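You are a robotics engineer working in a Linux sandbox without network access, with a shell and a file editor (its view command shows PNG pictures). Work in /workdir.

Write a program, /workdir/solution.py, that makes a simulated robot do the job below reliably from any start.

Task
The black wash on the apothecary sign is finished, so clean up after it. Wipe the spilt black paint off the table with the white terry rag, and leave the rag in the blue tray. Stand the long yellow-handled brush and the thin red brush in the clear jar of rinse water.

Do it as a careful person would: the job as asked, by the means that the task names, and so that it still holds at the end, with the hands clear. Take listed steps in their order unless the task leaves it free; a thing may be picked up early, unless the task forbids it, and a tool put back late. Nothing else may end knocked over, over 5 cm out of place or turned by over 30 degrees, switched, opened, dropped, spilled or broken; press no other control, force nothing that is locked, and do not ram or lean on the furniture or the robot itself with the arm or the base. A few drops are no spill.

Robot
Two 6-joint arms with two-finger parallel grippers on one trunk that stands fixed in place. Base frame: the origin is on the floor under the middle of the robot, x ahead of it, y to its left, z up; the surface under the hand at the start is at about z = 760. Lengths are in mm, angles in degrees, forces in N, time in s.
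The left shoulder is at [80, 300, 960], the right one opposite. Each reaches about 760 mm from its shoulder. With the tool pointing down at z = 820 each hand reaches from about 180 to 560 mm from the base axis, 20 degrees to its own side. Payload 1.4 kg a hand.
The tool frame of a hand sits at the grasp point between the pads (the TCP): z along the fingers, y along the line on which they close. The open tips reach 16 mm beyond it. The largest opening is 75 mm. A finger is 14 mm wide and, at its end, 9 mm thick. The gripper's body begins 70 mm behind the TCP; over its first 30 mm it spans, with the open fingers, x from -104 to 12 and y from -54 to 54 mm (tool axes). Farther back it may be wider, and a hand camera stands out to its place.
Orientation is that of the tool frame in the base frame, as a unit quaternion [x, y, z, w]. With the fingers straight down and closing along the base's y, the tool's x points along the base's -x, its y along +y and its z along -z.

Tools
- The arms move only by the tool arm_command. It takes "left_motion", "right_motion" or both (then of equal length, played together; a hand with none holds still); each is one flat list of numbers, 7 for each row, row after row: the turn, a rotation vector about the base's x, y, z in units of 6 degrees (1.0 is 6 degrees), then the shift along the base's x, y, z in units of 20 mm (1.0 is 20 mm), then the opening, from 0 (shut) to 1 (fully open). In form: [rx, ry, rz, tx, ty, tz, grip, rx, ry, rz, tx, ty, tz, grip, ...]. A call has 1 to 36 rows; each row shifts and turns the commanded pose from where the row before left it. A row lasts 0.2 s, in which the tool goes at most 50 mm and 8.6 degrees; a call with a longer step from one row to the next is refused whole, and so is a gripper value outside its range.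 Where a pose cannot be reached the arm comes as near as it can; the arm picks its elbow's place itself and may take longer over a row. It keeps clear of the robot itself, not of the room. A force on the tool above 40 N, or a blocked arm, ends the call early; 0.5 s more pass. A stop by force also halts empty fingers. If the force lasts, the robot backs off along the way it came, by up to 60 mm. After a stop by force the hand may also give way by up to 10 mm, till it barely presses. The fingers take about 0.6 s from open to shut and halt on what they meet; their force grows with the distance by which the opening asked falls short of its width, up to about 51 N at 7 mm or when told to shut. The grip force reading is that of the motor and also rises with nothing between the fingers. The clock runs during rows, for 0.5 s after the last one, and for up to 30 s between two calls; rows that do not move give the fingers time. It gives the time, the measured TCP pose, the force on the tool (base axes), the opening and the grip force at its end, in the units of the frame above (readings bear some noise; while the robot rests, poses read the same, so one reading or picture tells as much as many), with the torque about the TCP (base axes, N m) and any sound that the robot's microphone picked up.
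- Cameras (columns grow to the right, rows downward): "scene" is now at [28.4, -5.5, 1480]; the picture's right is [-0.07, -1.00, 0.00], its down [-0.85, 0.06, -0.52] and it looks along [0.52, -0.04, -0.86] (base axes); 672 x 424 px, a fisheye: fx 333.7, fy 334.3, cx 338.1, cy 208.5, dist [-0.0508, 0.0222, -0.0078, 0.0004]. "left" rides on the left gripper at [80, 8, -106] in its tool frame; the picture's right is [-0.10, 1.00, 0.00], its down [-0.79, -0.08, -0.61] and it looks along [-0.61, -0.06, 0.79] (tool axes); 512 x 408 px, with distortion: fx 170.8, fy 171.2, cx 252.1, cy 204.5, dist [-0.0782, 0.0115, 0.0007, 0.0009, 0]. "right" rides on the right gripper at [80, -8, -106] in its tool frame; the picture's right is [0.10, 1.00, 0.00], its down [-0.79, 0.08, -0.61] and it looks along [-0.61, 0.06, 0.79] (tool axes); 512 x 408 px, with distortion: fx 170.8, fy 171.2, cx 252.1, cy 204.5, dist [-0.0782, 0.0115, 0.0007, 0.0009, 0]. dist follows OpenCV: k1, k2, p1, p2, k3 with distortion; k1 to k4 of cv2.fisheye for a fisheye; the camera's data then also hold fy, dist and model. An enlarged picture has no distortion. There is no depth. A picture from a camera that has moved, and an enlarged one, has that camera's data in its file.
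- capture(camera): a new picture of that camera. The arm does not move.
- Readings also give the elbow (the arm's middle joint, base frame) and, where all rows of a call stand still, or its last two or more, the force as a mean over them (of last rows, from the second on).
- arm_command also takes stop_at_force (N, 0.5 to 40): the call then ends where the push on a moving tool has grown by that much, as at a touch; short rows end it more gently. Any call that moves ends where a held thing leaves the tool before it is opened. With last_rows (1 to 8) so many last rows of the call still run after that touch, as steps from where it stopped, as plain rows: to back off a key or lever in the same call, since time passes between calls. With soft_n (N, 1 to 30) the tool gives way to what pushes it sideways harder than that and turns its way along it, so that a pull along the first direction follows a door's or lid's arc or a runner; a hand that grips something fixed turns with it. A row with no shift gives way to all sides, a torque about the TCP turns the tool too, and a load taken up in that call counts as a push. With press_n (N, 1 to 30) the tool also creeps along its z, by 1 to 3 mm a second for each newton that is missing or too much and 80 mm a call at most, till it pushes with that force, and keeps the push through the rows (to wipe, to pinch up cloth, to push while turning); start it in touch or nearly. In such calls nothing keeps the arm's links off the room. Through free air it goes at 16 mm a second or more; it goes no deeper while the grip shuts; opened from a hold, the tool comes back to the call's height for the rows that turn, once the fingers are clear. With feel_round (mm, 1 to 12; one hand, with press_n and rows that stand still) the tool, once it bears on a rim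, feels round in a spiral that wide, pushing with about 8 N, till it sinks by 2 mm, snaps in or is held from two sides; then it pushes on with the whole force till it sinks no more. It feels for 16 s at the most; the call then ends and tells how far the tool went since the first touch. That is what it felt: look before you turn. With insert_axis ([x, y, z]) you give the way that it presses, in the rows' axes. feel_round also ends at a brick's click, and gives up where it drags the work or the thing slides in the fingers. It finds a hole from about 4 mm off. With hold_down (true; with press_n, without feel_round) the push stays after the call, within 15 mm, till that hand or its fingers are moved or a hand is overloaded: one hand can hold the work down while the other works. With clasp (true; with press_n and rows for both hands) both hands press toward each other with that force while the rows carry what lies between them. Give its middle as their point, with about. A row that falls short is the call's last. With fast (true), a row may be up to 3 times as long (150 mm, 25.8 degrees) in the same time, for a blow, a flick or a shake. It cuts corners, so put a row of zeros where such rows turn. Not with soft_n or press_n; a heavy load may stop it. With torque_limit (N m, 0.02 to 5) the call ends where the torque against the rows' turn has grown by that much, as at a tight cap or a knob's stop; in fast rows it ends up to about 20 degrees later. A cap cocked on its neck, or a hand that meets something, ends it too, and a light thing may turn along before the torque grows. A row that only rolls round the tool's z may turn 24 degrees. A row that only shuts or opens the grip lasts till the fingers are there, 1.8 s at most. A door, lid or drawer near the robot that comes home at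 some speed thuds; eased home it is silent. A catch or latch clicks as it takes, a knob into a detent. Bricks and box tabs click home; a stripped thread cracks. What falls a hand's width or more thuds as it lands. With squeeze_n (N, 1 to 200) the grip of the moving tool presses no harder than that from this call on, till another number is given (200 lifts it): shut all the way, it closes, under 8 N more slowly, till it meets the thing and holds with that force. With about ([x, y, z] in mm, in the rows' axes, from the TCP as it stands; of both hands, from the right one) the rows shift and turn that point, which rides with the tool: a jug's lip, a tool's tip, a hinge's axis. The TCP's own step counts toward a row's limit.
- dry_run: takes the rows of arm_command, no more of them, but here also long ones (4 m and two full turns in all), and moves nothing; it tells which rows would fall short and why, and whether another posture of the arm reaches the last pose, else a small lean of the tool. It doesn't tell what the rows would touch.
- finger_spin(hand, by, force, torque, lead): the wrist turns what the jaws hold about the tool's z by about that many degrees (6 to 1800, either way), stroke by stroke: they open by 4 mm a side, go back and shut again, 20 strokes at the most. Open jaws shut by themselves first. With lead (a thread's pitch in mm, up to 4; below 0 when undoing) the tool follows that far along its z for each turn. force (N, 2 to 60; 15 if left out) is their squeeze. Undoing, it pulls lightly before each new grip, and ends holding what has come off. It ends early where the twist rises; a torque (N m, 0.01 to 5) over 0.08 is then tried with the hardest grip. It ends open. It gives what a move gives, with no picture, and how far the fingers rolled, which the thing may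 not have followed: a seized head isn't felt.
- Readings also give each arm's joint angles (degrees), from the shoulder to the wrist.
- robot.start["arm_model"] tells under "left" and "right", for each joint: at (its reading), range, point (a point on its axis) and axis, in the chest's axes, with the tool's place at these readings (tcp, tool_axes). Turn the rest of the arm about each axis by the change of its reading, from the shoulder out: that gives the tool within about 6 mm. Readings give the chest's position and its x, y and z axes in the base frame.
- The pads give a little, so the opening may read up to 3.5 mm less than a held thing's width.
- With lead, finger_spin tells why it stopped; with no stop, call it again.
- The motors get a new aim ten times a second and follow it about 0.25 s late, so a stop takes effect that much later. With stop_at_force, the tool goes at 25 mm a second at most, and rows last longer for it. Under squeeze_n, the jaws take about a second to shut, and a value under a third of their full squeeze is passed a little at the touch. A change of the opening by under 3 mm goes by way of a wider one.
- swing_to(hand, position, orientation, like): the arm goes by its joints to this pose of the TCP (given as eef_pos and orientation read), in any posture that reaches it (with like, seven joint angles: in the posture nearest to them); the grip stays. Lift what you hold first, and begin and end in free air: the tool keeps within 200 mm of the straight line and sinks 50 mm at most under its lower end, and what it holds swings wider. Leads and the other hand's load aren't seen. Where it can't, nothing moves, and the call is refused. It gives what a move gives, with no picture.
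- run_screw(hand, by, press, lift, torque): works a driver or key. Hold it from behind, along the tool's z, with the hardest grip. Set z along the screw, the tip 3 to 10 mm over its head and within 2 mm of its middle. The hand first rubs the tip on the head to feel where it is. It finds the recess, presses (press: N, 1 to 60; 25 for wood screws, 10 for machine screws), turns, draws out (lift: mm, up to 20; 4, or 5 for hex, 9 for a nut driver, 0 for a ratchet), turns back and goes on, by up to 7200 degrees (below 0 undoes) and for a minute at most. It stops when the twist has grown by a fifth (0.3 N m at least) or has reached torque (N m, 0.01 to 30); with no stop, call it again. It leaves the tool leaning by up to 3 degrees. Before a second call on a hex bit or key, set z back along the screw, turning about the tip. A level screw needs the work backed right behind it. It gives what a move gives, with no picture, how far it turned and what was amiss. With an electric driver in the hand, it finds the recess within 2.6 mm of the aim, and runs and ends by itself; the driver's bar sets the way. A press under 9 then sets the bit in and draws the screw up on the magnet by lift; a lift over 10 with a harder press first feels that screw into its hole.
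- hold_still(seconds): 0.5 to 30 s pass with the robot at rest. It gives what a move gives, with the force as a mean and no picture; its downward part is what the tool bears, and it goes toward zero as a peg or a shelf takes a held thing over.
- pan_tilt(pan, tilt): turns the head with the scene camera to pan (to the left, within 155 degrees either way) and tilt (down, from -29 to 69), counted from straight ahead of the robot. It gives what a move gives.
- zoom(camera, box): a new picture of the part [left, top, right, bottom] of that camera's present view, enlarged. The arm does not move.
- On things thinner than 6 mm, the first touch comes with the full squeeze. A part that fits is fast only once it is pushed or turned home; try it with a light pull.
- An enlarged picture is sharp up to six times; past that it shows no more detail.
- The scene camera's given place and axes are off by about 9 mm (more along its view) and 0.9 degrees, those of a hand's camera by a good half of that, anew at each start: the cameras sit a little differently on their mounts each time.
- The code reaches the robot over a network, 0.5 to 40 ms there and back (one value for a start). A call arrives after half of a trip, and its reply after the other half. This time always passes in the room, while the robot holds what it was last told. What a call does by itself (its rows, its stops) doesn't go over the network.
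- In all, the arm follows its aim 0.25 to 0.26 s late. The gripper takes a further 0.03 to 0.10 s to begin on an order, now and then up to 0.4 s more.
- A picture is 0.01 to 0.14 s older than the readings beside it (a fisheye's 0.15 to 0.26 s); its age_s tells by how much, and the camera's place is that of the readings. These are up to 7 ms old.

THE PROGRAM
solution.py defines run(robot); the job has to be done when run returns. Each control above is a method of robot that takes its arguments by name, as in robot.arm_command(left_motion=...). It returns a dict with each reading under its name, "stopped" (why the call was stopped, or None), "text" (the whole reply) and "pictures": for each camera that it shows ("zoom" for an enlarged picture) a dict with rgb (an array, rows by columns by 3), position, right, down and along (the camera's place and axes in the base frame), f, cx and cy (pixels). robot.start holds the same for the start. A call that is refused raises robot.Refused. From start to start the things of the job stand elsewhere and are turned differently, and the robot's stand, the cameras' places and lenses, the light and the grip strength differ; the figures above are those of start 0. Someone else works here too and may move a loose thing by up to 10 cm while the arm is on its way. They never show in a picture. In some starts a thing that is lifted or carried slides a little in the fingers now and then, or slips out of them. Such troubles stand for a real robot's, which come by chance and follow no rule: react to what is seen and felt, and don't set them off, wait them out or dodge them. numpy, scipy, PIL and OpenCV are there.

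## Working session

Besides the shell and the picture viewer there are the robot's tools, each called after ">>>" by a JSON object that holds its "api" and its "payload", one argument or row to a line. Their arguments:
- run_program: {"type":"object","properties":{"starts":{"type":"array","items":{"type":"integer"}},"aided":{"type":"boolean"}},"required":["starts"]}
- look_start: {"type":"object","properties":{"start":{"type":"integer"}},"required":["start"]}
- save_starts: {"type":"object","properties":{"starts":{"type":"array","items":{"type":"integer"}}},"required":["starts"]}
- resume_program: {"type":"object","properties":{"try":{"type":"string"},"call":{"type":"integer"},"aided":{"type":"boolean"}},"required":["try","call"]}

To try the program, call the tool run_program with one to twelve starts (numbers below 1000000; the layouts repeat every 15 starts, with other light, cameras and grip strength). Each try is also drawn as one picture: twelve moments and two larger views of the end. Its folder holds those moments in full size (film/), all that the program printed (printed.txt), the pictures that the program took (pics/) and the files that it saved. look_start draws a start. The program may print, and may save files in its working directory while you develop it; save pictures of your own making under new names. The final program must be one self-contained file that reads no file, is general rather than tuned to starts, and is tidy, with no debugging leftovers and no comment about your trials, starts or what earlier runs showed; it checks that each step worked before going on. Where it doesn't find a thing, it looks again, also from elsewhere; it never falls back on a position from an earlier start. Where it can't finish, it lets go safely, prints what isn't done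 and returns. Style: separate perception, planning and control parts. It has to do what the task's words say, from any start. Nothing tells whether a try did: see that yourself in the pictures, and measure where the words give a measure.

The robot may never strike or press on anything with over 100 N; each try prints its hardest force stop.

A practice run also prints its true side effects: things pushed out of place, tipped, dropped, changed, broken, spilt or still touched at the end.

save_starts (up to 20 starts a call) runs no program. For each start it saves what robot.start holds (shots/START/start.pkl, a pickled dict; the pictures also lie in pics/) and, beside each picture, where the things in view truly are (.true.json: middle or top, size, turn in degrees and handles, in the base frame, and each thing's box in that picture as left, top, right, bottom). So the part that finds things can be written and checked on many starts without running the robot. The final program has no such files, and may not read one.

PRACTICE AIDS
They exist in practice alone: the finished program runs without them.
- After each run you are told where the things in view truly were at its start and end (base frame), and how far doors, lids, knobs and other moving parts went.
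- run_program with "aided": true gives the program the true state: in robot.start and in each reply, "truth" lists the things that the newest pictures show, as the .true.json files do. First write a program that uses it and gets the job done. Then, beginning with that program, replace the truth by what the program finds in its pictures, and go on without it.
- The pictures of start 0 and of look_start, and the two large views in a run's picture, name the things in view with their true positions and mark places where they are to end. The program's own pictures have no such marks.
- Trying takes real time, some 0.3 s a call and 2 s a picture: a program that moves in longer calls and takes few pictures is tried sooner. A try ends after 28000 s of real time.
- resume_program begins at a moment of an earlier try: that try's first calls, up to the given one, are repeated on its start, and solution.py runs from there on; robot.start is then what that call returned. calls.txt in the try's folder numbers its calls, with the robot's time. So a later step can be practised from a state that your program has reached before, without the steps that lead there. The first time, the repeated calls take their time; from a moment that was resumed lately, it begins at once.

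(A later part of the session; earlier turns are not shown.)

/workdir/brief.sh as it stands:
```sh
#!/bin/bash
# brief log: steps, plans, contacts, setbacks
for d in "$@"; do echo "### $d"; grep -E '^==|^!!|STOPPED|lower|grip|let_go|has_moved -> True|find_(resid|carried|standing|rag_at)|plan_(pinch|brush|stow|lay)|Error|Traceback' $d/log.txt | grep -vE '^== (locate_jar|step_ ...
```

```bash
cd /workdir && ls && ls runs | tail -30 && ./brief.sh runs/013_start1
```

```text
brief.sh
build.sh
dbg
dev.py
ed.py
exp
kin.py
mont.py
parts
parts_v1
pics
runs
shots
solution.py
start0
t1.py
t10.py
t11.py
t12.py
t13.py
t14.py
t15.py
t2.py
t3.py
t4.py
t5.py
t6.py
t7.py
t8.py
t9.py
tab.py
view
005_start0
006_start0
007_start0
008_start0
008_start30
009_start1
009_start11
009_start12
009_start13
009_start2
009_start3
009_start4
009_start5
009_start6
009_start7
009_start8
009_start9
010_start6
010_start7
011_start13
011_start7
012_start12
012_start3
012_start7
013_start0
013_start1
013_start2
013_start4
013_start5
013_start6
### runs/013_start1
== work
== recover
== look_into_jar . [yellow brush, red brush]
== survey
== look_into_jar . [yellow brush, red brush]
== wipe
== take_rag
 plan_pinch -> Move(left cost 0.27 p [635.4 130.2 779.7] q [-17.5 69.5 44.1 36. 6.8 -11.5])
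 #24 t=30 left lower at [640.7 128.9 784.7] tipz 771.2 lag [10.6 -4.7 24. ] [-0.5 -3.2 0.2] w 65.8
 #25 t=33 left grip at [642.7 129.8 784.1] tipz 770.7 lag [12.6 -3.8 23.4] [-0.6 -3.5 0.3] w 8.6
 #36 t=47 left lower at [486.4 1.7 786.9] tipz 772.0 lag [ 7.2 -2.8 20.9] [-1. -1.9 1.7] w 8.1
 find_residue -> None
== stow_rag
 plan_stow -> Move(left cost 1.29 p [336. -37.5 807.9] q [-48. 45.4 80. 51.2 6.1 -60.8])
 #52 t=77 left lower at [335.8 -37.3 805.2] tipz 789.3 lag [ 1.7 -3.8 8.3] [-1. -0.7 -1.3] w 7.9
 #53 t=78 left let_go at [335.5 -37.2 803.4] tipz 787.5 lag [ 1.4 -3.7 6.5] [-1. -0.6 -0.5] w 47.8
== survey
== look_into_jar . [yellow brush, red brush]
 find_rag_at_tray -> Patch([332.7 -33.8 760. ] az -31 n 2866)
 plan_brush yellow brush -> [Move(right cost 3.31 p [ 546.4 -340.6 775.3] q [-14.6 66.2 53.1 69.4 14.5 104. ]), None]
== take_brush yellow brush Move(right cost 3.31 p [ 546.4 -340.6 775.3] q [-14.6 66.2 53.1 69.4 14.5 104. ])
 #66 t=100 right lower at [ 558.4 -346.3 780.5] tipz 765.2 lag [ 2.1 -3.7 6.2] [-0.3 -0.5 -0.6] w 33.3
 #67 t=101 right grip at [ 558.3 -346.3 779.6] tipz 764.3 lag [ 2. -3.7 8.8] [-0.3 -0.6 -0.5] w 6.6
== stand_brush right
 find_carried_brush yellow brush -> Stick(tip [231.3 12.3 65.3] dir [97.1 2.6 23.7] az 2 scale 1.0 match 0.98)
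 find_carried_brush yellow brush -> Stick(tip [229.9 12. 65.1] dir [97. 2.7 24.1] az 2 scale 1.0 match 0.98)
 #83 t=123 right lower at [ 454.1 -326.1 1000.9] tipz 995.6 lag [-0.5 -0.2 4.6] [-0.4 -1.1 0.4] w 6.5
 #84 t=124 right let_go at [ 454.3 -325.5 999.6] tipz 994.3 lag [-0.3 0.4 3.3] [-0.4 -1. 0.4] w 34.5
== survey
== look_into_jar . [yellow brush, red brush]
 find_standing_brush yellow brush -> Stick(tip [ 383. -299. 765.] dir [-57.7 9.6 -81.1] az 171 scale 1.0 match 0.95)
 find_rag_at_tray -> Patch([333.1 -33.9 760. ] az -32 n 2840)
 plan_brush red brush -> [Move(left cost 0.00 p [396.9 132.8 776. ] q [-27. 44.5 90.9 44.7 0. 5.5]), None]
== take_brush red brush Move(left cost 0.00 p [396.9 132.8 776. ] q [-27. 44.5 90.9 44.7 0. 5.5])
 #99 t=148 left lower at [398.9 133.8 776.1] tipz 760.1 lag [ 4.6 -0.6 15.1] [ 0. -0.7 0.4] w 33.8
 #100 t=150 left grip at [401.4 134.7 776. ] tipz 760.0 lag [ 7.1 0.3 15. ] [ 0.3 -1.6 0.3] w 3.2
== stand_brush left
 find_carried_brush red brush -> Stick(tip [160.4 -4.5 7.4] dir [100. -1.2 -1.6] az -1 scale 1.0 match 0.97)
 find_carried_brush red brush -> Stick(tip [163.1 -4.6 6. ] dir [100. -1.1 -1.8] az -1 scale 1.0 match 0.98)
 #117 t=169 left lower at [ 446.1 -300.4 925.3] tipz 925.6 lag [ 0.9 1.8 11.9] [-0.5 -0.1 0.1] w 3.1
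 #118 t=171 left let_go at [ 446.3 -300. 924.4] tipz 924.7 lag [ 1.1 2.2 11. ] [-0.4 -0.1 0.1] w 21.9
== survey
== look_into_jar . [yellow brush, red brush]
 find_standing_brush yellow brush -> None
 find_standing_brush red brush -> None
 find_rag_at_tray -> Patch([333.1 -33.8 760. ] az -31 n 2847)
== look_into_jar . [yellow brush]
 find_standing_brush yellow brush -> None
== look_into_jar . [yellow brush]
 find_standing_brush yellow brush -> None
== look_into_jar . [yellow brush]
 find_standing_brush yellow brush -> None
== look_into_jar . [yellow brush]
 find_standing_brush yellow brush -> None
== look_into_jar . [yellow brush]
 find_standing_brush yellow brush -> None
== look_into_jar . [yellow brush]
 find_standing_brush yellow brush -> None
== look_into_jar . [yellow brush]
 find_standing_brush yellow brush -> None
== look_into_jar . [yellow brush]
 find_standing_brush yellow brush -> None
!! setback in take_brush no hand can get there
!! setback in put_in_jar no hand can get there
== recover
== look_into_jar . [yellow brush, red brush]
 find_standing_brush yellow brush -> None
 find_standing_brush red brush -> None
== survey
== look_into_jar . [yellow brush, red brush]
 find_standing_brush yellow brush -> None
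 find_standing_brush red brush -> None
 find_rag_at_tray -> Patch([333.2 -33.9 760. ] az -36 n 2830)
== look_into_jar . [yellow brush]
 find_standing_brush yellow brush -> None
== look_into_jar . [yellow brush]
 find_standing_brush yellow brush -> None
== look_into_jar . [yellow brush]
 find_standing_brush yellow brush -> None
== look_into_jar . [yellow brush]
 find_standing_brush yellow brush -> None
== look_into_jar . [yellow brush]
 find_standing_brush yellow brush -> None
!! setback in take_brush no hand can get there
!! setback in put_in_jar no hand can get there
== recover
== look_into_jar . [yellow brush, red brush]
 find_standing_brush yellow brush -> None
 find_standing_brush red brush -> None
== survey
== look_into_jar . [yellow brush, red brush]
 find_standing_brush yellow brush -> None
 find_standing_brush red brush -> None
 find_rag_at_tray -> Patch([333.3 -34. 760. ] az -42 n 2802)
== look_into_jar . [yellow brush]
 find_standing_brush yellow brush -> None
== look_into_jar . [yellow brush]
 find_standing_brush yellow brush -> None
== look_into_jar . [yellow brush]
 find_standing_brush yellow brush -> None
== look_into_jar . [yellow brush]
 find_standing_brush yellow brush -> None
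== look_into_jar . [yellow brush]
 find_standing_brush yellow brush -> None
== look_into_jar . [yellow brush]
 find_standing_brush yellow brush -> None
 plan_brush yellow brush -> [Move(left cost 4.49 p [641.6 567.6 772.7] q [ 23.8 76.6 34.3 33.3 12.7 -36.8]), Move(left cost 1.88 p [490. -22.8 772.9] q [-32.4 53.6 78.1 2
== take_brush yellow brush Move(left cost 4.49 p [641.6 567.6 772.7] q [ 23.8 76.6 34.3 33.3 12.7 -36.8])
!! setback in take_brush the yellow brush isn't under the hand
!! setback in put_in_jar the yellow brush isn't under the hand
== recover
== look_into_jar . [yellow brush, red brush]
 find_standing_brush yellow brush -> None
 find_standing_brush red brush -> None
== survey
== look_into_jar . [yellow brush, red brush]
 find_standing_brush yellow brush -> None
 find_standing_brush red brush -> None
 find_rag_at_tray -> Patch([333.4 -34.1 760. ] az 133 n 2793)
== look_into_jar . [yellow brush]
 find_standing_brush yellow brush -> None
== look_into_jar . [yellow brush]
 find_standing_brush yellow brush -> None
== look_into_jar . [yellow brush]
 find_standing_brush yellow brush -> None
== look_into_jar . [yellow brush]
 find_standing_brush yellow brush -> None
== look_into_jar . [yellow brush]
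 find_standing_brush yellow brush -> None
== look_into_jar . [yellow brush]
 find_standing_brush yellow brush -> None
 plan_brush yellow brush -> [Move(left cost 5.00 p [641.6 568.6 772.7] q [ 23.7 77.1 33.3 34. 13.2 -37.5]), Move(left cost 1.88 p [490. -22.8 772.9] q [-32.4 53.6 78.1 20
== take_brush yellow brush Move(left cost 5.00 p [641.6 568.6 772.7] q [ 23.7 77.1 33.3 34. 13.2 -37.5])
!! setback in take_brush the yellow brush isn't under the hand
!! setback in put_in_jar the yellow brush isn't under the hand
== recover
== look_into_jar . [yellow brush, red brush]
 find_standing_brush yellow brush -> None
 find_standing_brush red brush -> None
== survey
== look_into_jar . [yellow brush, red brush]
 find_standing_brush yellow brush -> None
 find_standing_brush red brush -> None
 find_rag_at_tray -> Patch([333.4 -33.9 760. ] az -38 n 2793)
== look_into_jar . [yellow brush]
 find_standing_brush yellow brush -> None
== look_into_jar . [yellow brush]
 find_standing_brush yellow brush -> None
== look_into_jar . [yellow brush]
 find_standing_brush yellow brush -> None
== look_into_jar . [yellow brush]
 find_standing_brush yellow brush -> None
== look_into_jar . [yellow brush]
 find_standing_brush yellow brush -> None
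== look_into_jar . [yellow brush]
 find_standing_brush yellow brush -> None
 plan_brush yellow brush -> [Move(left cost 5.51 p [642.4 569. 772.7] q [ 23.9 77.4 32.8 34. 12.5 -36.6]), Move(left cost 1.88 p [490. -22.8 772.9] q [-32.4 53.6 78.1 20.
== take_brush yellow brush Move(left cost 5.51 p [642.4 569. 772.7] q [ 23.9 77.4 32.8 34. 12.5 -36.6])
!! setback in take_brush the yellow brush isn't under the hand
!! setback in put_in_jar the yellow brush isn't under the hand
== recover
== look_into_jar . [yellow brush, red brush]
 find_standing_brush yellow brush -> None
 find_standing_brush red brush -> None
== survey
== look_into_jar . [yellow brush, red brush]
 find_standing_brush yellow brush -> None
 find_standing_brush red brush -> None
 find_rag_at_tray -> Patch([333.7 -34. 760. ] az -37 n 2751)
== look_into_jar . [yellow brush]
 find_standing_brush yellow brush -> None
== look_into_jar . [yellow brush]
 find_standing_brush yellow brush -> None
== look_into_jar . [yellow brush]
 find_standing_brush yellow brush -> None
== look_into_jar . [yellow brush]
 find_standing_brush yellow brush -> None
== look_into_jar . [yellow brush]
 find_standing_brush yellow brush -> None
== look_into_jar . [yellow brush]
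 find_standing_brush yellow brush -> None
 plan_brush yellow brush -> [Move(left cost 6.02 p [643.4 567.7 772.7] q [ 23.7 77.6 32.4 34.2 12.4 -36.4]), Move(left cost 1.88 p [490. -22.8 772.9] q [-32.4 53.6 78.1 2
== take_brush yellow brush Move(left cost 6.02 p [643.4 567.7 772.7] q [ 23.7 77.6 32.4 34.2 12.4 -36.4])
!! setback in take_brush the yellow brush isn't under the hand
!! setback in put_in_jar the yellow brush isn't under the hand
== recover
== look_into_jar . [yellow brush, red brush]
 find_standing_brush yellow brush -> None
 find_standing_brush red brush -> None
== survey
== look_into_jar . [yellow brush, red brush]
 find_standing_brush yellow brush -> None
 find_standing_brush red brush -> None
 find_rag_at_tray -> Patch([332.7 -33.7 760. ] az -31 n 2864)
 plan_brush red brush -> [Move(right cost 0.71 p [ 515.3 -323. 776. ] q [-3.6 63.1 55.2 61.7 0. 6.9]), Move(right cost 2.43 p [ 432.9 -487.1 776. ] q [-21.1 47. 86.1 46.9
== take_brush red brush Move(right cost 0.71 p [ 515.3 -323. 776. ] q [-3.6 63.1 55.2 61.7 0. 6.9])
!! setback in take_brush the red brush isn't under the hand
!! setback in put_in_jar the red brush isn't under the hand
== recover
== look_into_jar . [yellow brush, red brush]
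 find_standing_brush yellow brush -> Stick(tip [ 383. -316. 765.] dir [-54.4 -13.6 -82.8] az -166 scale 1.0 match 0.92)
 find_standing_brush red brush -> Stick(tip [ 467. -316. 765.] dir [ 15.9 -35.1 -92.3] az -66 scale 1.0 match 0.99)
== survey
== look_into_jar . [yellow brush, red brush]
 find_standing_brush yellow brush -> None
 find_standing_brush red brush -> None
 find_rag_at_tray -> Patch([332.9 -33.7 760. ] az -32 n 2845)
 plan_brush red brush -> [Move(right cost 1.41 p [ 511.4 -322.4 775. ] q [-2.6 42.9 93.8 23.4 -2.7 7.4]), Move(right cost 2.43 p [ 426.7 -493.3 775. ] q [-29.9 40.9 96.4 
== take_brush red brush Move(right cost 1.41 p [ 511.4 -322.4 775. ] q [-2.6 42.9 93.8 23.4 -2.7 7.4])
 has_moved -> True
!! setback in take_brush the red brush has moved
!! setback in put_in_jar the red brush has moved
== recover
== look_into_jar . [yellow brush, red brush]
 find_standing_brush yellow brush -> None
 find_standing_brush red brush -> None
== survey
== look_into_jar . [yellow brush, red brush]
 find_standing_brush yellow brush -> None
 find_standing_brush red brush -> None
 find_rag_at_tray -> Patch([332.7 -33.8 760. ] az -33 n 2853)
== look_into_jar . [yellow brush, red brush]
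 find_standing_brush yellow brush -> None
 find_standing_brush red brush -> None
== look_into_jar . [yellow brush, red brush]
 find_standing_brush yellow brush -> None
 find_standing_brush red brush -> None
== look_into_jar . [yellow brush, red brush]
 find_standing_brush yellow brush -> None
 find_standing_brush red brush -> None
== look_into_jar . [yellow brush, red brush]
 find_standing_brush yellow brush -> None
 find_standing_brush red brush -> None
== look_into_jar . [yellow brush, red brush]
 find_standing_brush yellow brush -> None
 find_standing_brush red brush -> None
!! setback in take_brush no hand can get there
!! setback in put_in_jar no hand can get there
== recover
== look_into_jar . [yellow brush, red brush]
 find_standing_brush yellow brush -> None
 find_standing_brush red brush -> None
== survey
== look_into_jar . [yellow brush, red brush]
 find_standing_brush yellow brush -> None
 find_standing_brush red brush -> None
 find_rag_at_tray -> Patch([333.4 -33.8 760. ] az -35 n 2788)
== look_into_jar . [yellow brush, red brush]
 find_standing_brush yellow brush -> None
 find_standing_brush red brush -> None
== look_into_jar . [yellow brush, red brush]
 find_standing_brush yellow brush -> None
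 find_standing_brush red brush -> None
== look_into_jar . [yellow brush, red brush]
 find_standing_brush yellow brush -> None
 find_standing_brush red brush -> None
== look_into_jar . [yellow brush, red brush]
 find_standing_brush yellow brush -> None
 find_standing_brush red brush -> None
== look_into_jar . [yellow brush, red brush]
 find_standing_brush yellow brush -> None
 find_standing_brush red brush -> None
 plan_brush red brush -> [Move(left cost 4.64 p [603.2 596.1 773.7] q [27.3 80.4 23.9 44.9 1.5 12.3]), Move(left cost 2.45 p [469.3 2.4 773.9] q [-32.6 49.9 82.7 24.3 -19
== take_brush red brush Move(left cost 4.64 p [603.2 596.1 773.7] q [27.3 80.4 23.9 44.9 1.5 12.3])
!! setback in take_brush the red brush isn't under the hand
!! setback in put_in_jar the red brush isn't under the hand
== recover
== look_into_jar . [yellow brush, red brush]
 find_standing_brush yellow brush -> Stick(tip [ 408. -257. 765.] dir [-57.9 -2. -81.5] az -178 scale 1.0 match 0.98)
 find_standing_brush red brush -> Stick(tip [ 486. -287. 765.] dir [ -4.5 -40.4 -91.4] az -96 scale 1.0 match 0.98)
== survey
== look_into_jar . [yellow brush, red brush]
 find_standing_brush yellow brush -> Stick(tip [ 408. -257. 765.] dir [-57.9 -2. -81.5] az -178 scale 1.0 match 0.98)
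 find_standing_brush red brush -> Stick(tip [ 486. -287. 765.] dir [ -4.5 -40.4 -91.4] az -96 scale 1.0 match 0.98)
 find_rag_at_tray -> Patch([332.8 -33.8 760. ] az -31 n 2848)
```

```bash
cd /workdir && wc -l parts/* && cat parts/p0_head* parts/p1_geometry* parts/p2a_pictures*
```

```text
   17 parts/p0_head.py
  162 parts/p1_geometry.py
  161 parts/p2a_pictures.py
  282 parts/p2b_finders.py
  105 parts/p2c_checks.py
  361 parts/p3_planning.py
  198 parts/p4_control.py
  338 parts/p5_job.py
 1624 total
"""Clean up after the black wash: wipe the spill with the rag, leave the rag in the tray,
and stand both brushes, bristles down, in the jar of rinse water.

The parts are geometry, perception, planning, control and the job that ties them together.
Lengths are in mm and angles in degrees, in the robot's base frame.
"""
from collections import Counter, namedtuple
from dataclasses import dataclass
from functools import partial
from itertools import product

import cv2
import numpy as np
from scipy import ndimage
from scipy.optimize import least_squares
from scipy.spatial.transform import Rotation

# ======================================================================================
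# Geometry: the things of the job, the arms' kinematics and the robot's shape
# ======================================================================================

TABLE_Z = 760.0
UP = np.array([0.0, 0.0, 1.0])

JAR_RADIUS, JAR_RIM_RADIUS, JAR_HEIGHT, JAR_FLOOR = 53.0, 47.0, 130.0, 5.0
TRAY_HALF, TRAY_HEIGHT = np.array([90.0, 60.0]), 25.0

HANDS = ("left", "right")
SIDE = {"left": 1.0, "right": -1.0}
UPPER_ARM, FOREARM, FOREARM_BEND = 264.0, 252.24, 13.76
SHOULDER_OFFSET, WRIST_LINK, TOOL_LENGTH, TOOL_OFFSET = 20.0, 74.0, 166.3, 44.0
FINGER_TIP, FULL_OPENING = 16.0, 75.0
# Base, shoulder, elbow, wrist pitch, wrist yaw and roll; clear of the stretched and the folded-over poses.
JOINT_LOW = np.array([-140.0, -60.0, 20.0, -86.0, -80.0, -116.0])
JOINT_HIGH = np.array([140.0, 110.0, 168.0, 86.0, 80.0, 116.0])

Pose = namedtuple("Pose", "p R")


def unit(v):
    v = np.asarray(v, float)
    return v / np.maximum(np.linalg.norm(v, axis=-1, keepdims=True), 1e-12)


def dot(a, b):
    return np.sum(a * b, axis=-1)


def heading(degrees):
    """The level unit vector at that azimuth."""
    a = np.radians(degrees)
    return np.stack([np.cos(a), np.sin(a), np.zeros_like(a)], -1)


def azimuth(v):
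    return np.degrees(np.arctan2(v[..., 1], v[..., 0]))


def turn(axis, degrees):
    """Rotation matrices about the axes by the angles."""
    return Rotation.from_rotvec(unit(axis) * np.radians(degrees)[..., None]).as_matrix()


def rotation_vector(R):
    return np.degrees(Rotation.from_matrix(R).as_rotvec())


def apply(R, v):
    return np.einsum("...ij,...j->...i", R, v)


def on_table(xy, height=0.0):
    return np.array([xy[0], xy[1], TABLE_Z + height])


def shifted(pose, shift):
    return Pose(pose.p + shift, pose.R)


def combinations(*choices):
    """One array for each list of choices, which together run through all their combinations."""
    return [np.array(column, float) for column in zip(*product(*choices))]


def segment_distance(points, a, b):
    along = np.clip(dot(points - a, b - a) / max(dot(b - a, b - a), 1e-9), 0, 1)
    return np.linalg.norm(points - a - along[..., None] * (b - a), axis=-1)


def arm_base(hand):
    return np.array([60.0, 300.0 * SIDE[hand], 960.0])


def arm_chain(hand, q):
    """The tool's pose, the joints' places from shoulder to wrist, and the wrist's yaw axis."""
    q = np.asarray(q, float)
    out, across = heading(q[..., 0]), heading(q[..., 0] + 90)

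    def in_plane(degrees):
        a = np.radians(degrees)[..., None]
        return out * np.sin(a) + UP * np.cos(a)

    shoulder = arm_base(hand) + SHOULDER_OFFSET * out
    elbow = shoulder + UPPER_ARM * in_plane(q[..., 1])
    pitch = elbow + FOREARM * in_plane(q[..., 1] + q[..., 2] - FOREARM_BEND)
    link = in_plane(q[..., 1:4].sum(-1))
    wrist = pitch + WRIST_LINK * link
    yaw, roll = np.radians(q[..., 4:5]), np.radians(q[..., 5:6])
    z = link * np.cos(yaw) + across * np.sin(yaw)
    y0 = across * np.cos(yaw) - link * np.sin(yaw)
    x0 = np.cross(y0, z)
    x = x0 * np.cos(roll) + y0 * np.sin(roll)
    pose = Pose(wrist + TOOL_LENGTH * z + TOOL_OFFSET * x, np.stack([x, np.cross(z, x), z], -1))
    return pose, (shoulder, elbow, pitch, wrist), x0


def forward(hand, q):
    return arm_chain(hand, q)[0]


def inverse(hand, pose, stretch=False):
    """Joint angles for the poses; NaN where out of reach, unless the arm is to stretch toward them."""
    x, z = pose.R[..., 0], pose.R[..., 2]
    wrist = pose.p - TOOL_LENGTH * z - TOOL_OFFSET * x - arm_base(hand)
    base = azimuth(wrist)
    out, across = heading(base), heading(base + 90)
    yaw = np.arcsin(np.clip(dot(z, across), -1, 1))
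    total = np.arctan2(dot(z, out), z[..., 2] + 0 * base) % (2 * np.pi)
    link = out * np.sin(total)[..., None] + UP * np.cos(total)[..., None]
    y0 = across * np.cos(yaw)[..., None] - link * np.sin(yaw)[..., None]
    roll = np.arctan2(dot(x, y0), dot(x, np.cross(y0, z)))
    a = dot(wrist, out) - SHOULDER_OFFSET - WRIST_LINK * np.sin(total)
    b = wrist[..., 2] - WRIST_LINK * np.cos(total)
    c = (a * a + b * b - UPPER_ARM ** 2 - FOREARM ** 2) / (2 * UPPER_ARM * FOREARM)
    bend = np.arccos(np.clip(c, -1, 1))
    if not stretch:
        bend = np.where(np.abs(c) <= 1, bend, np.nan)
    shoulder = np.arctan2(a, b) - np.arctan2(FOREARM * np.sin(bend), UPPER_ARM + FOREARM * np.cos(bend))
    elbow = bend + np.radians(FOREARM_BEND)
    return np.degrees(np.stack([np.radians(base), shoulder, elbow, total - shoulder - elbow, yaw, roll], -1))


def joint_margin(q):
    """Degrees left to the nearest joint limit; far below zero where out of reach."""
    return np.nan_to_num(np.minimum(q - JOINT_LOW, JOINT_HIGH - q), nan=-99.0).min(-1)


FINGER_BALLS = 11


def hand_balls(hand, opening):
    """Balls (x, y, z, radius) in the tool frame that cover the hand; the fingers and their gap come first."""
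    half = opening / 2
    finger = [(0, half + 3, 9, 7), (-7, half + 4, -6, 13), (-13, half + 5, -27, 20), (-42, half + 5, -40, 22)]
    gap = [(0, y, 9, 7) for y in (-half / 2, 0, half / 2)]
    body = [(x, y, -72, 25) for x in (-10, -48, -84) for y in (-32, 32)]
    camera = [(80, 8 * SIDE[hand], -113, 20), (48, 8 * SIDE[hand], -118, 11), (22, 8 * SIDE[hand], -118, 11)]
    motor = [(-44, 0, -115, 33), (-44, 0, -166, 42)]
    fingers = [(x, side * y, z, r) for x, y, z, r in finger for side in (1, -1)]
    return np.array(fingers + gap + body + camera + motor, float)


def place_balls(pose, balls):
    return pose.p[..., None, :] + np.einsum("...ij,kj->...ki", pose.R, balls[:, :3]), balls[:, 3]


def arm_balls(hand, q, opening, load=None):
    """Centres and radii of balls that cover the hand, the arm and, last, the load (tool-frame balls)."""
    pose, (shoulder, elbow, pitch, wrist), yaw_axis = arm_chain(hand, q)
    links = [(wrist - 62 * yaw_axis, 42.0), (0.5 * (wrist + pitch) - 40 * yaw_axis, 40.0)]
    links += [(pitch + t * (elbow - pitch), 46.0 + 14 * t) for t in np.linspace(0, 1, 7)]
    links += [(elbow + t * (shoulder - elbow), 52.0) for t in np.linspace(0.2, 1, 5)]
    parts = [place_balls(pose, hand_balls(hand, opening)),
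             (np.stack([centre for centre, _ in links], -2), np.array([radius for _, radius in links]))]
    if load is not None:
        parts.append(place_balls(pose, load))
    return np.concatenate([c for c, _ in parts], -2), np.concatenate([r for _, r in parts])


# ======================================================================================
# Perception: pictures, and flat charts of them, in colours relative to the bare table
# ======================================================================================

def ramp(value, low, high):
    """0 at low, 1 at high, straight in between."""
    return np.clip((value - low) / (high - low), 0, 1)


def blur(image, sigma):
    return cv2.GaussianBlur(np.asarray(image, np.float32), (0, 0), sigma)


def disc(radius):
    n = 2 * int(round(radius)) + 1
    return cv2.getStructuringElement(cv2.MORPH_ELLIPSE, (n, n))


class Camera:
    """A camera's place and lens."""

    def __init__(self, data):
        self.eye = np.array(data["position"], float)
        self.axes = np.array([data["right"], data["down"], data["along"]], float)
        self.focal = np.array([data["f"], data.get("fy", data["f"])], float)
        self.centre = np.array([data["cx"], data["cy"]], float)
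        self.fisheye = data.get("model") == "fisheye"
        self.dist = np.array(data.get("dist", np.zeros(5)), float)
        self.size = np.array(data["rgb"].shape[1::-1])

    def depth(self, points):
        return (points - self.eye) @ self.axes[2]

    def project(self, points):
        local = (points - self.eye) @ self.axes.T
        xy = local[..., :2] / np.maximum(local[..., 2:], 1e-3)
        r2 = np.maximum(dot(xy, xy), 1e-12)[..., None]
        if self.fisheye:
            angle = np.arctan(np.sqrt(r2))
            xy = xy * angle * np.polyval(np.r_[self.dist[::-1], 1], angle ** 2) / np.sqrt(r2)
        elif self.dist.any():
            k1, k2, p1, p2, k3 = self.dist
            r2, (x, y) = np.minimum(r2, 9.0), np.moveaxis(np.clip(xy, -3, 3), -1, 0)
            skew = np.stack([2 * p1 * x * y + 2 * p2 * x * x, 2 * p2 * x * y + 2 * p1 * y * y], -1) + r2 * [p2, p1]
            xy = xy * np.polyval([k3, k2, k1, 1], r2) + skew
        return np.clip(xy * self.focal + self.centre, -5000, 5000)


class Picture(Camera):
    """A picture as shade, redness and blueness against the bare table (all logarithmic).

    seen is False where the robot hides the view; hide() and hide_balls() mark such parts.
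    """

    def __init__(self, data):
        super().__init__(data)
        self.rgb = data["rgb"]
        self.seen = np.ones(self.rgb.shape[:2], np.uint8)
        self.colour = None

    def hide(self, corners, border):
        outline = cv2.convexHull(self.project(corners).astype(np.int32))
        cv2.fillConvexPoly(self.seen, outline, 0)
        cv2.polylines(self.seen, [outline], True, 0, 2 * border)

    def hide_balls(self, centres, radii):
        for centre, radius in zip(centres, radii):
            if self.depth(centre) > 2 * radius:
                side = unit(np.cross(centre - self.eye, self.axes[1]))
                ring = heading(np.arange(0, 360, 30.0))[:, :2] @ [side, np.cross(side, unit(centre - self.eye))]
                self.hide(centre + radius * ring, 1)

    def table_colour(self):
        """The bare table's colour at each pixel: a smooth surface through the plain, cool grey parts."""
        height, width = self.seen.shape
        small = cv2.resize(self.rgb, (width // 6, height // 6), interpolation=cv2.INTER_AREA)
        log = np.log(small.astype(np.float32) + 4)
        rough = cv2.morphologyEx(log[..., 1], cv2.MORPH_GRADIENT, disc(1))
        seen = cv2.resize(self.seen, log.shape[1::-1], interpolation=cv2.INTER_NEAREST) > 0
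        red, blue = log[..., 0] - log[..., 1], log[..., 2] - log[..., 1]
        plain = seen & (rough < 0.06) & (small[..., 1] > 60) & (small[..., 1] < 250) & (np.abs(red + 0.04) < 0.14)
        plain &= (blue - red > -0.05) & (blue - red < 0.4)
        if plain.sum() < 40:
            return np.full(self.rgb.shape, 150.0, np.float32)
        v, u = np.meshgrid(*[np.linspace(-1, 1, n) for n in plain.shape], indexing="ij")
        terms = np.stack([np.ones_like(u), u, v, u * u, u * v, v * v, u ** 3, u * u * v, u * v * v, v ** 3], -1)
        stiffness = np.diag([0, 2, 2, 3, 3, 3, 6, 6, 6, 6]) * 1e-3
        A, values = terms[plain], log[plain]
        weights = np.zeros((A.shape[1], 3))
        weights[0] = np.median(values, axis=0)
        for tolerance in (3.0, 2.0, 1.5, 1.0, 1.0, 1.0):
            off = values - A @ weights
            miss = (off[:, 1] / 0.07) ** 2 + ((off[:, 2] - off[:, 0]) / 0.025) ** 2
            w = 1 / (1 + miss / tolerance ** 2) ** 2
            w /= w.sum()
            weights = np.linalg.solve(A.T @ (A * w[:, None]) + stiffness, A.T @ (values * w[:, None]))
        return np.exp(cv2.resize((terms @ weights).astype(np.float32), (width, height))) - 4

    def relative_colour(self):
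        if self.colour is None:
            log = np.log((self.rgb.astype(np.float32) / self.table_colour() + 0.1) / 1.1)
            self.colour = np.stack([log.mean(-1), log[..., 0] - log[..., 1], log[..., 2] - log[..., 1]], -1)
        return self.colour

    def sample(self, points):
        """Colour and visibility on a grid of points in space."""
        uv = self.project(points).astype(np.float32)
        colour = cv2.remap(self.relative_colour(), uv, None, cv2.INTER_LINEAR, borderMode=cv2.BORDER_REPLICATE)
        return colour, (cv2.remap(self.seen, uv, None, cv2.INTER_NEAREST) > 0) & (self.depth(points) > 1)


class Chart:
    """What the pictures show of a rectangle in space; rows run along the first axis, columns along the second."""

    def __init__(self, pictures, middle, half, step, axes=((1, 0, 0), (0, 1, 0))):
        self.pictures, self.step, self.axes = pictures, step, np.array(axes, float)
        half = np.broadcast_to(np.asarray(half, float), 2)
        self.corner = np.asarray(middle, float) - half @ self.axes
        self.points = self.place(np.moveaxis(np.indices((2 * half / step).astype(int) + 1), 0, -1))
        colour, self.seen = np.zeros(self.points.shape, np.float32), np.zeros(self.points.shape[:2], bool)
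        for picture in pictures:
            values, seen = picture.sample(self.points)
            colour[seen & ~self.seen] = values[seen & ~self.seen]
            self.seen |= seen
        self.shade, self.red, self.blue = (np.ascontiguousarray(colour[..., i]) for i in range(3))
        self.warmth = self.red - self.blue

    def place(self, cells):
        return self.corner + (np.asarray(cells) * self.step) @ self.axes

    def cell(self, points):
        return (points - self.corner) @ self.axes.T / self.step

    def read(self, image, points):
        cells = np.moveaxis(self.cell(points), -1, 0)
        return ndimage.map_coordinates(np.asarray(image, np.float32), cells, order=1, mode="nearest")

    def near(self, points, mm):
        marked = np.zeros(self.seen.shape, bool)
        cells = np.round(self.cell(np.reshape(points, (-1, 3)))).astype(int)
        marked[tuple(cells[((cells >= 0) & (cells < marked.shape)).all(1)].T)] = True
        return marked.any() & (ndimage.distance_transform_edt(~marked) * self.step <= mm)

    def smooth(self, image, mm):
        return blur(image, mm / self.step)

    def morph(self, image, operation, mm):
        return cv2.morphologyEx(np.asarray(image, np.float32), operation, disc(mm / self.step))

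    def patches(self, mask, least_area):
        """The mask's connected parts that cover at least so many square millimetres."""
        labels, count = ndimage.label(mask)
        areas = np.bincount(labels.ravel(), minlength=count + 1) * self.step ** 2
        return [labels == i for i in range(1, count + 1) if areas[i] >= least_area]

    def bare(self):
        """Where the table shows, lit or in soft shadow."""
        shade, warmth, red = (self.smooth(c, 1.5) for c in (self.shade, self.warmth, self.red))
        return self.seen & (shade > -0.42) & (shade < 0.2) & (np.abs(warmth) < 0.085) & (np.abs(red) < 0.07)
```

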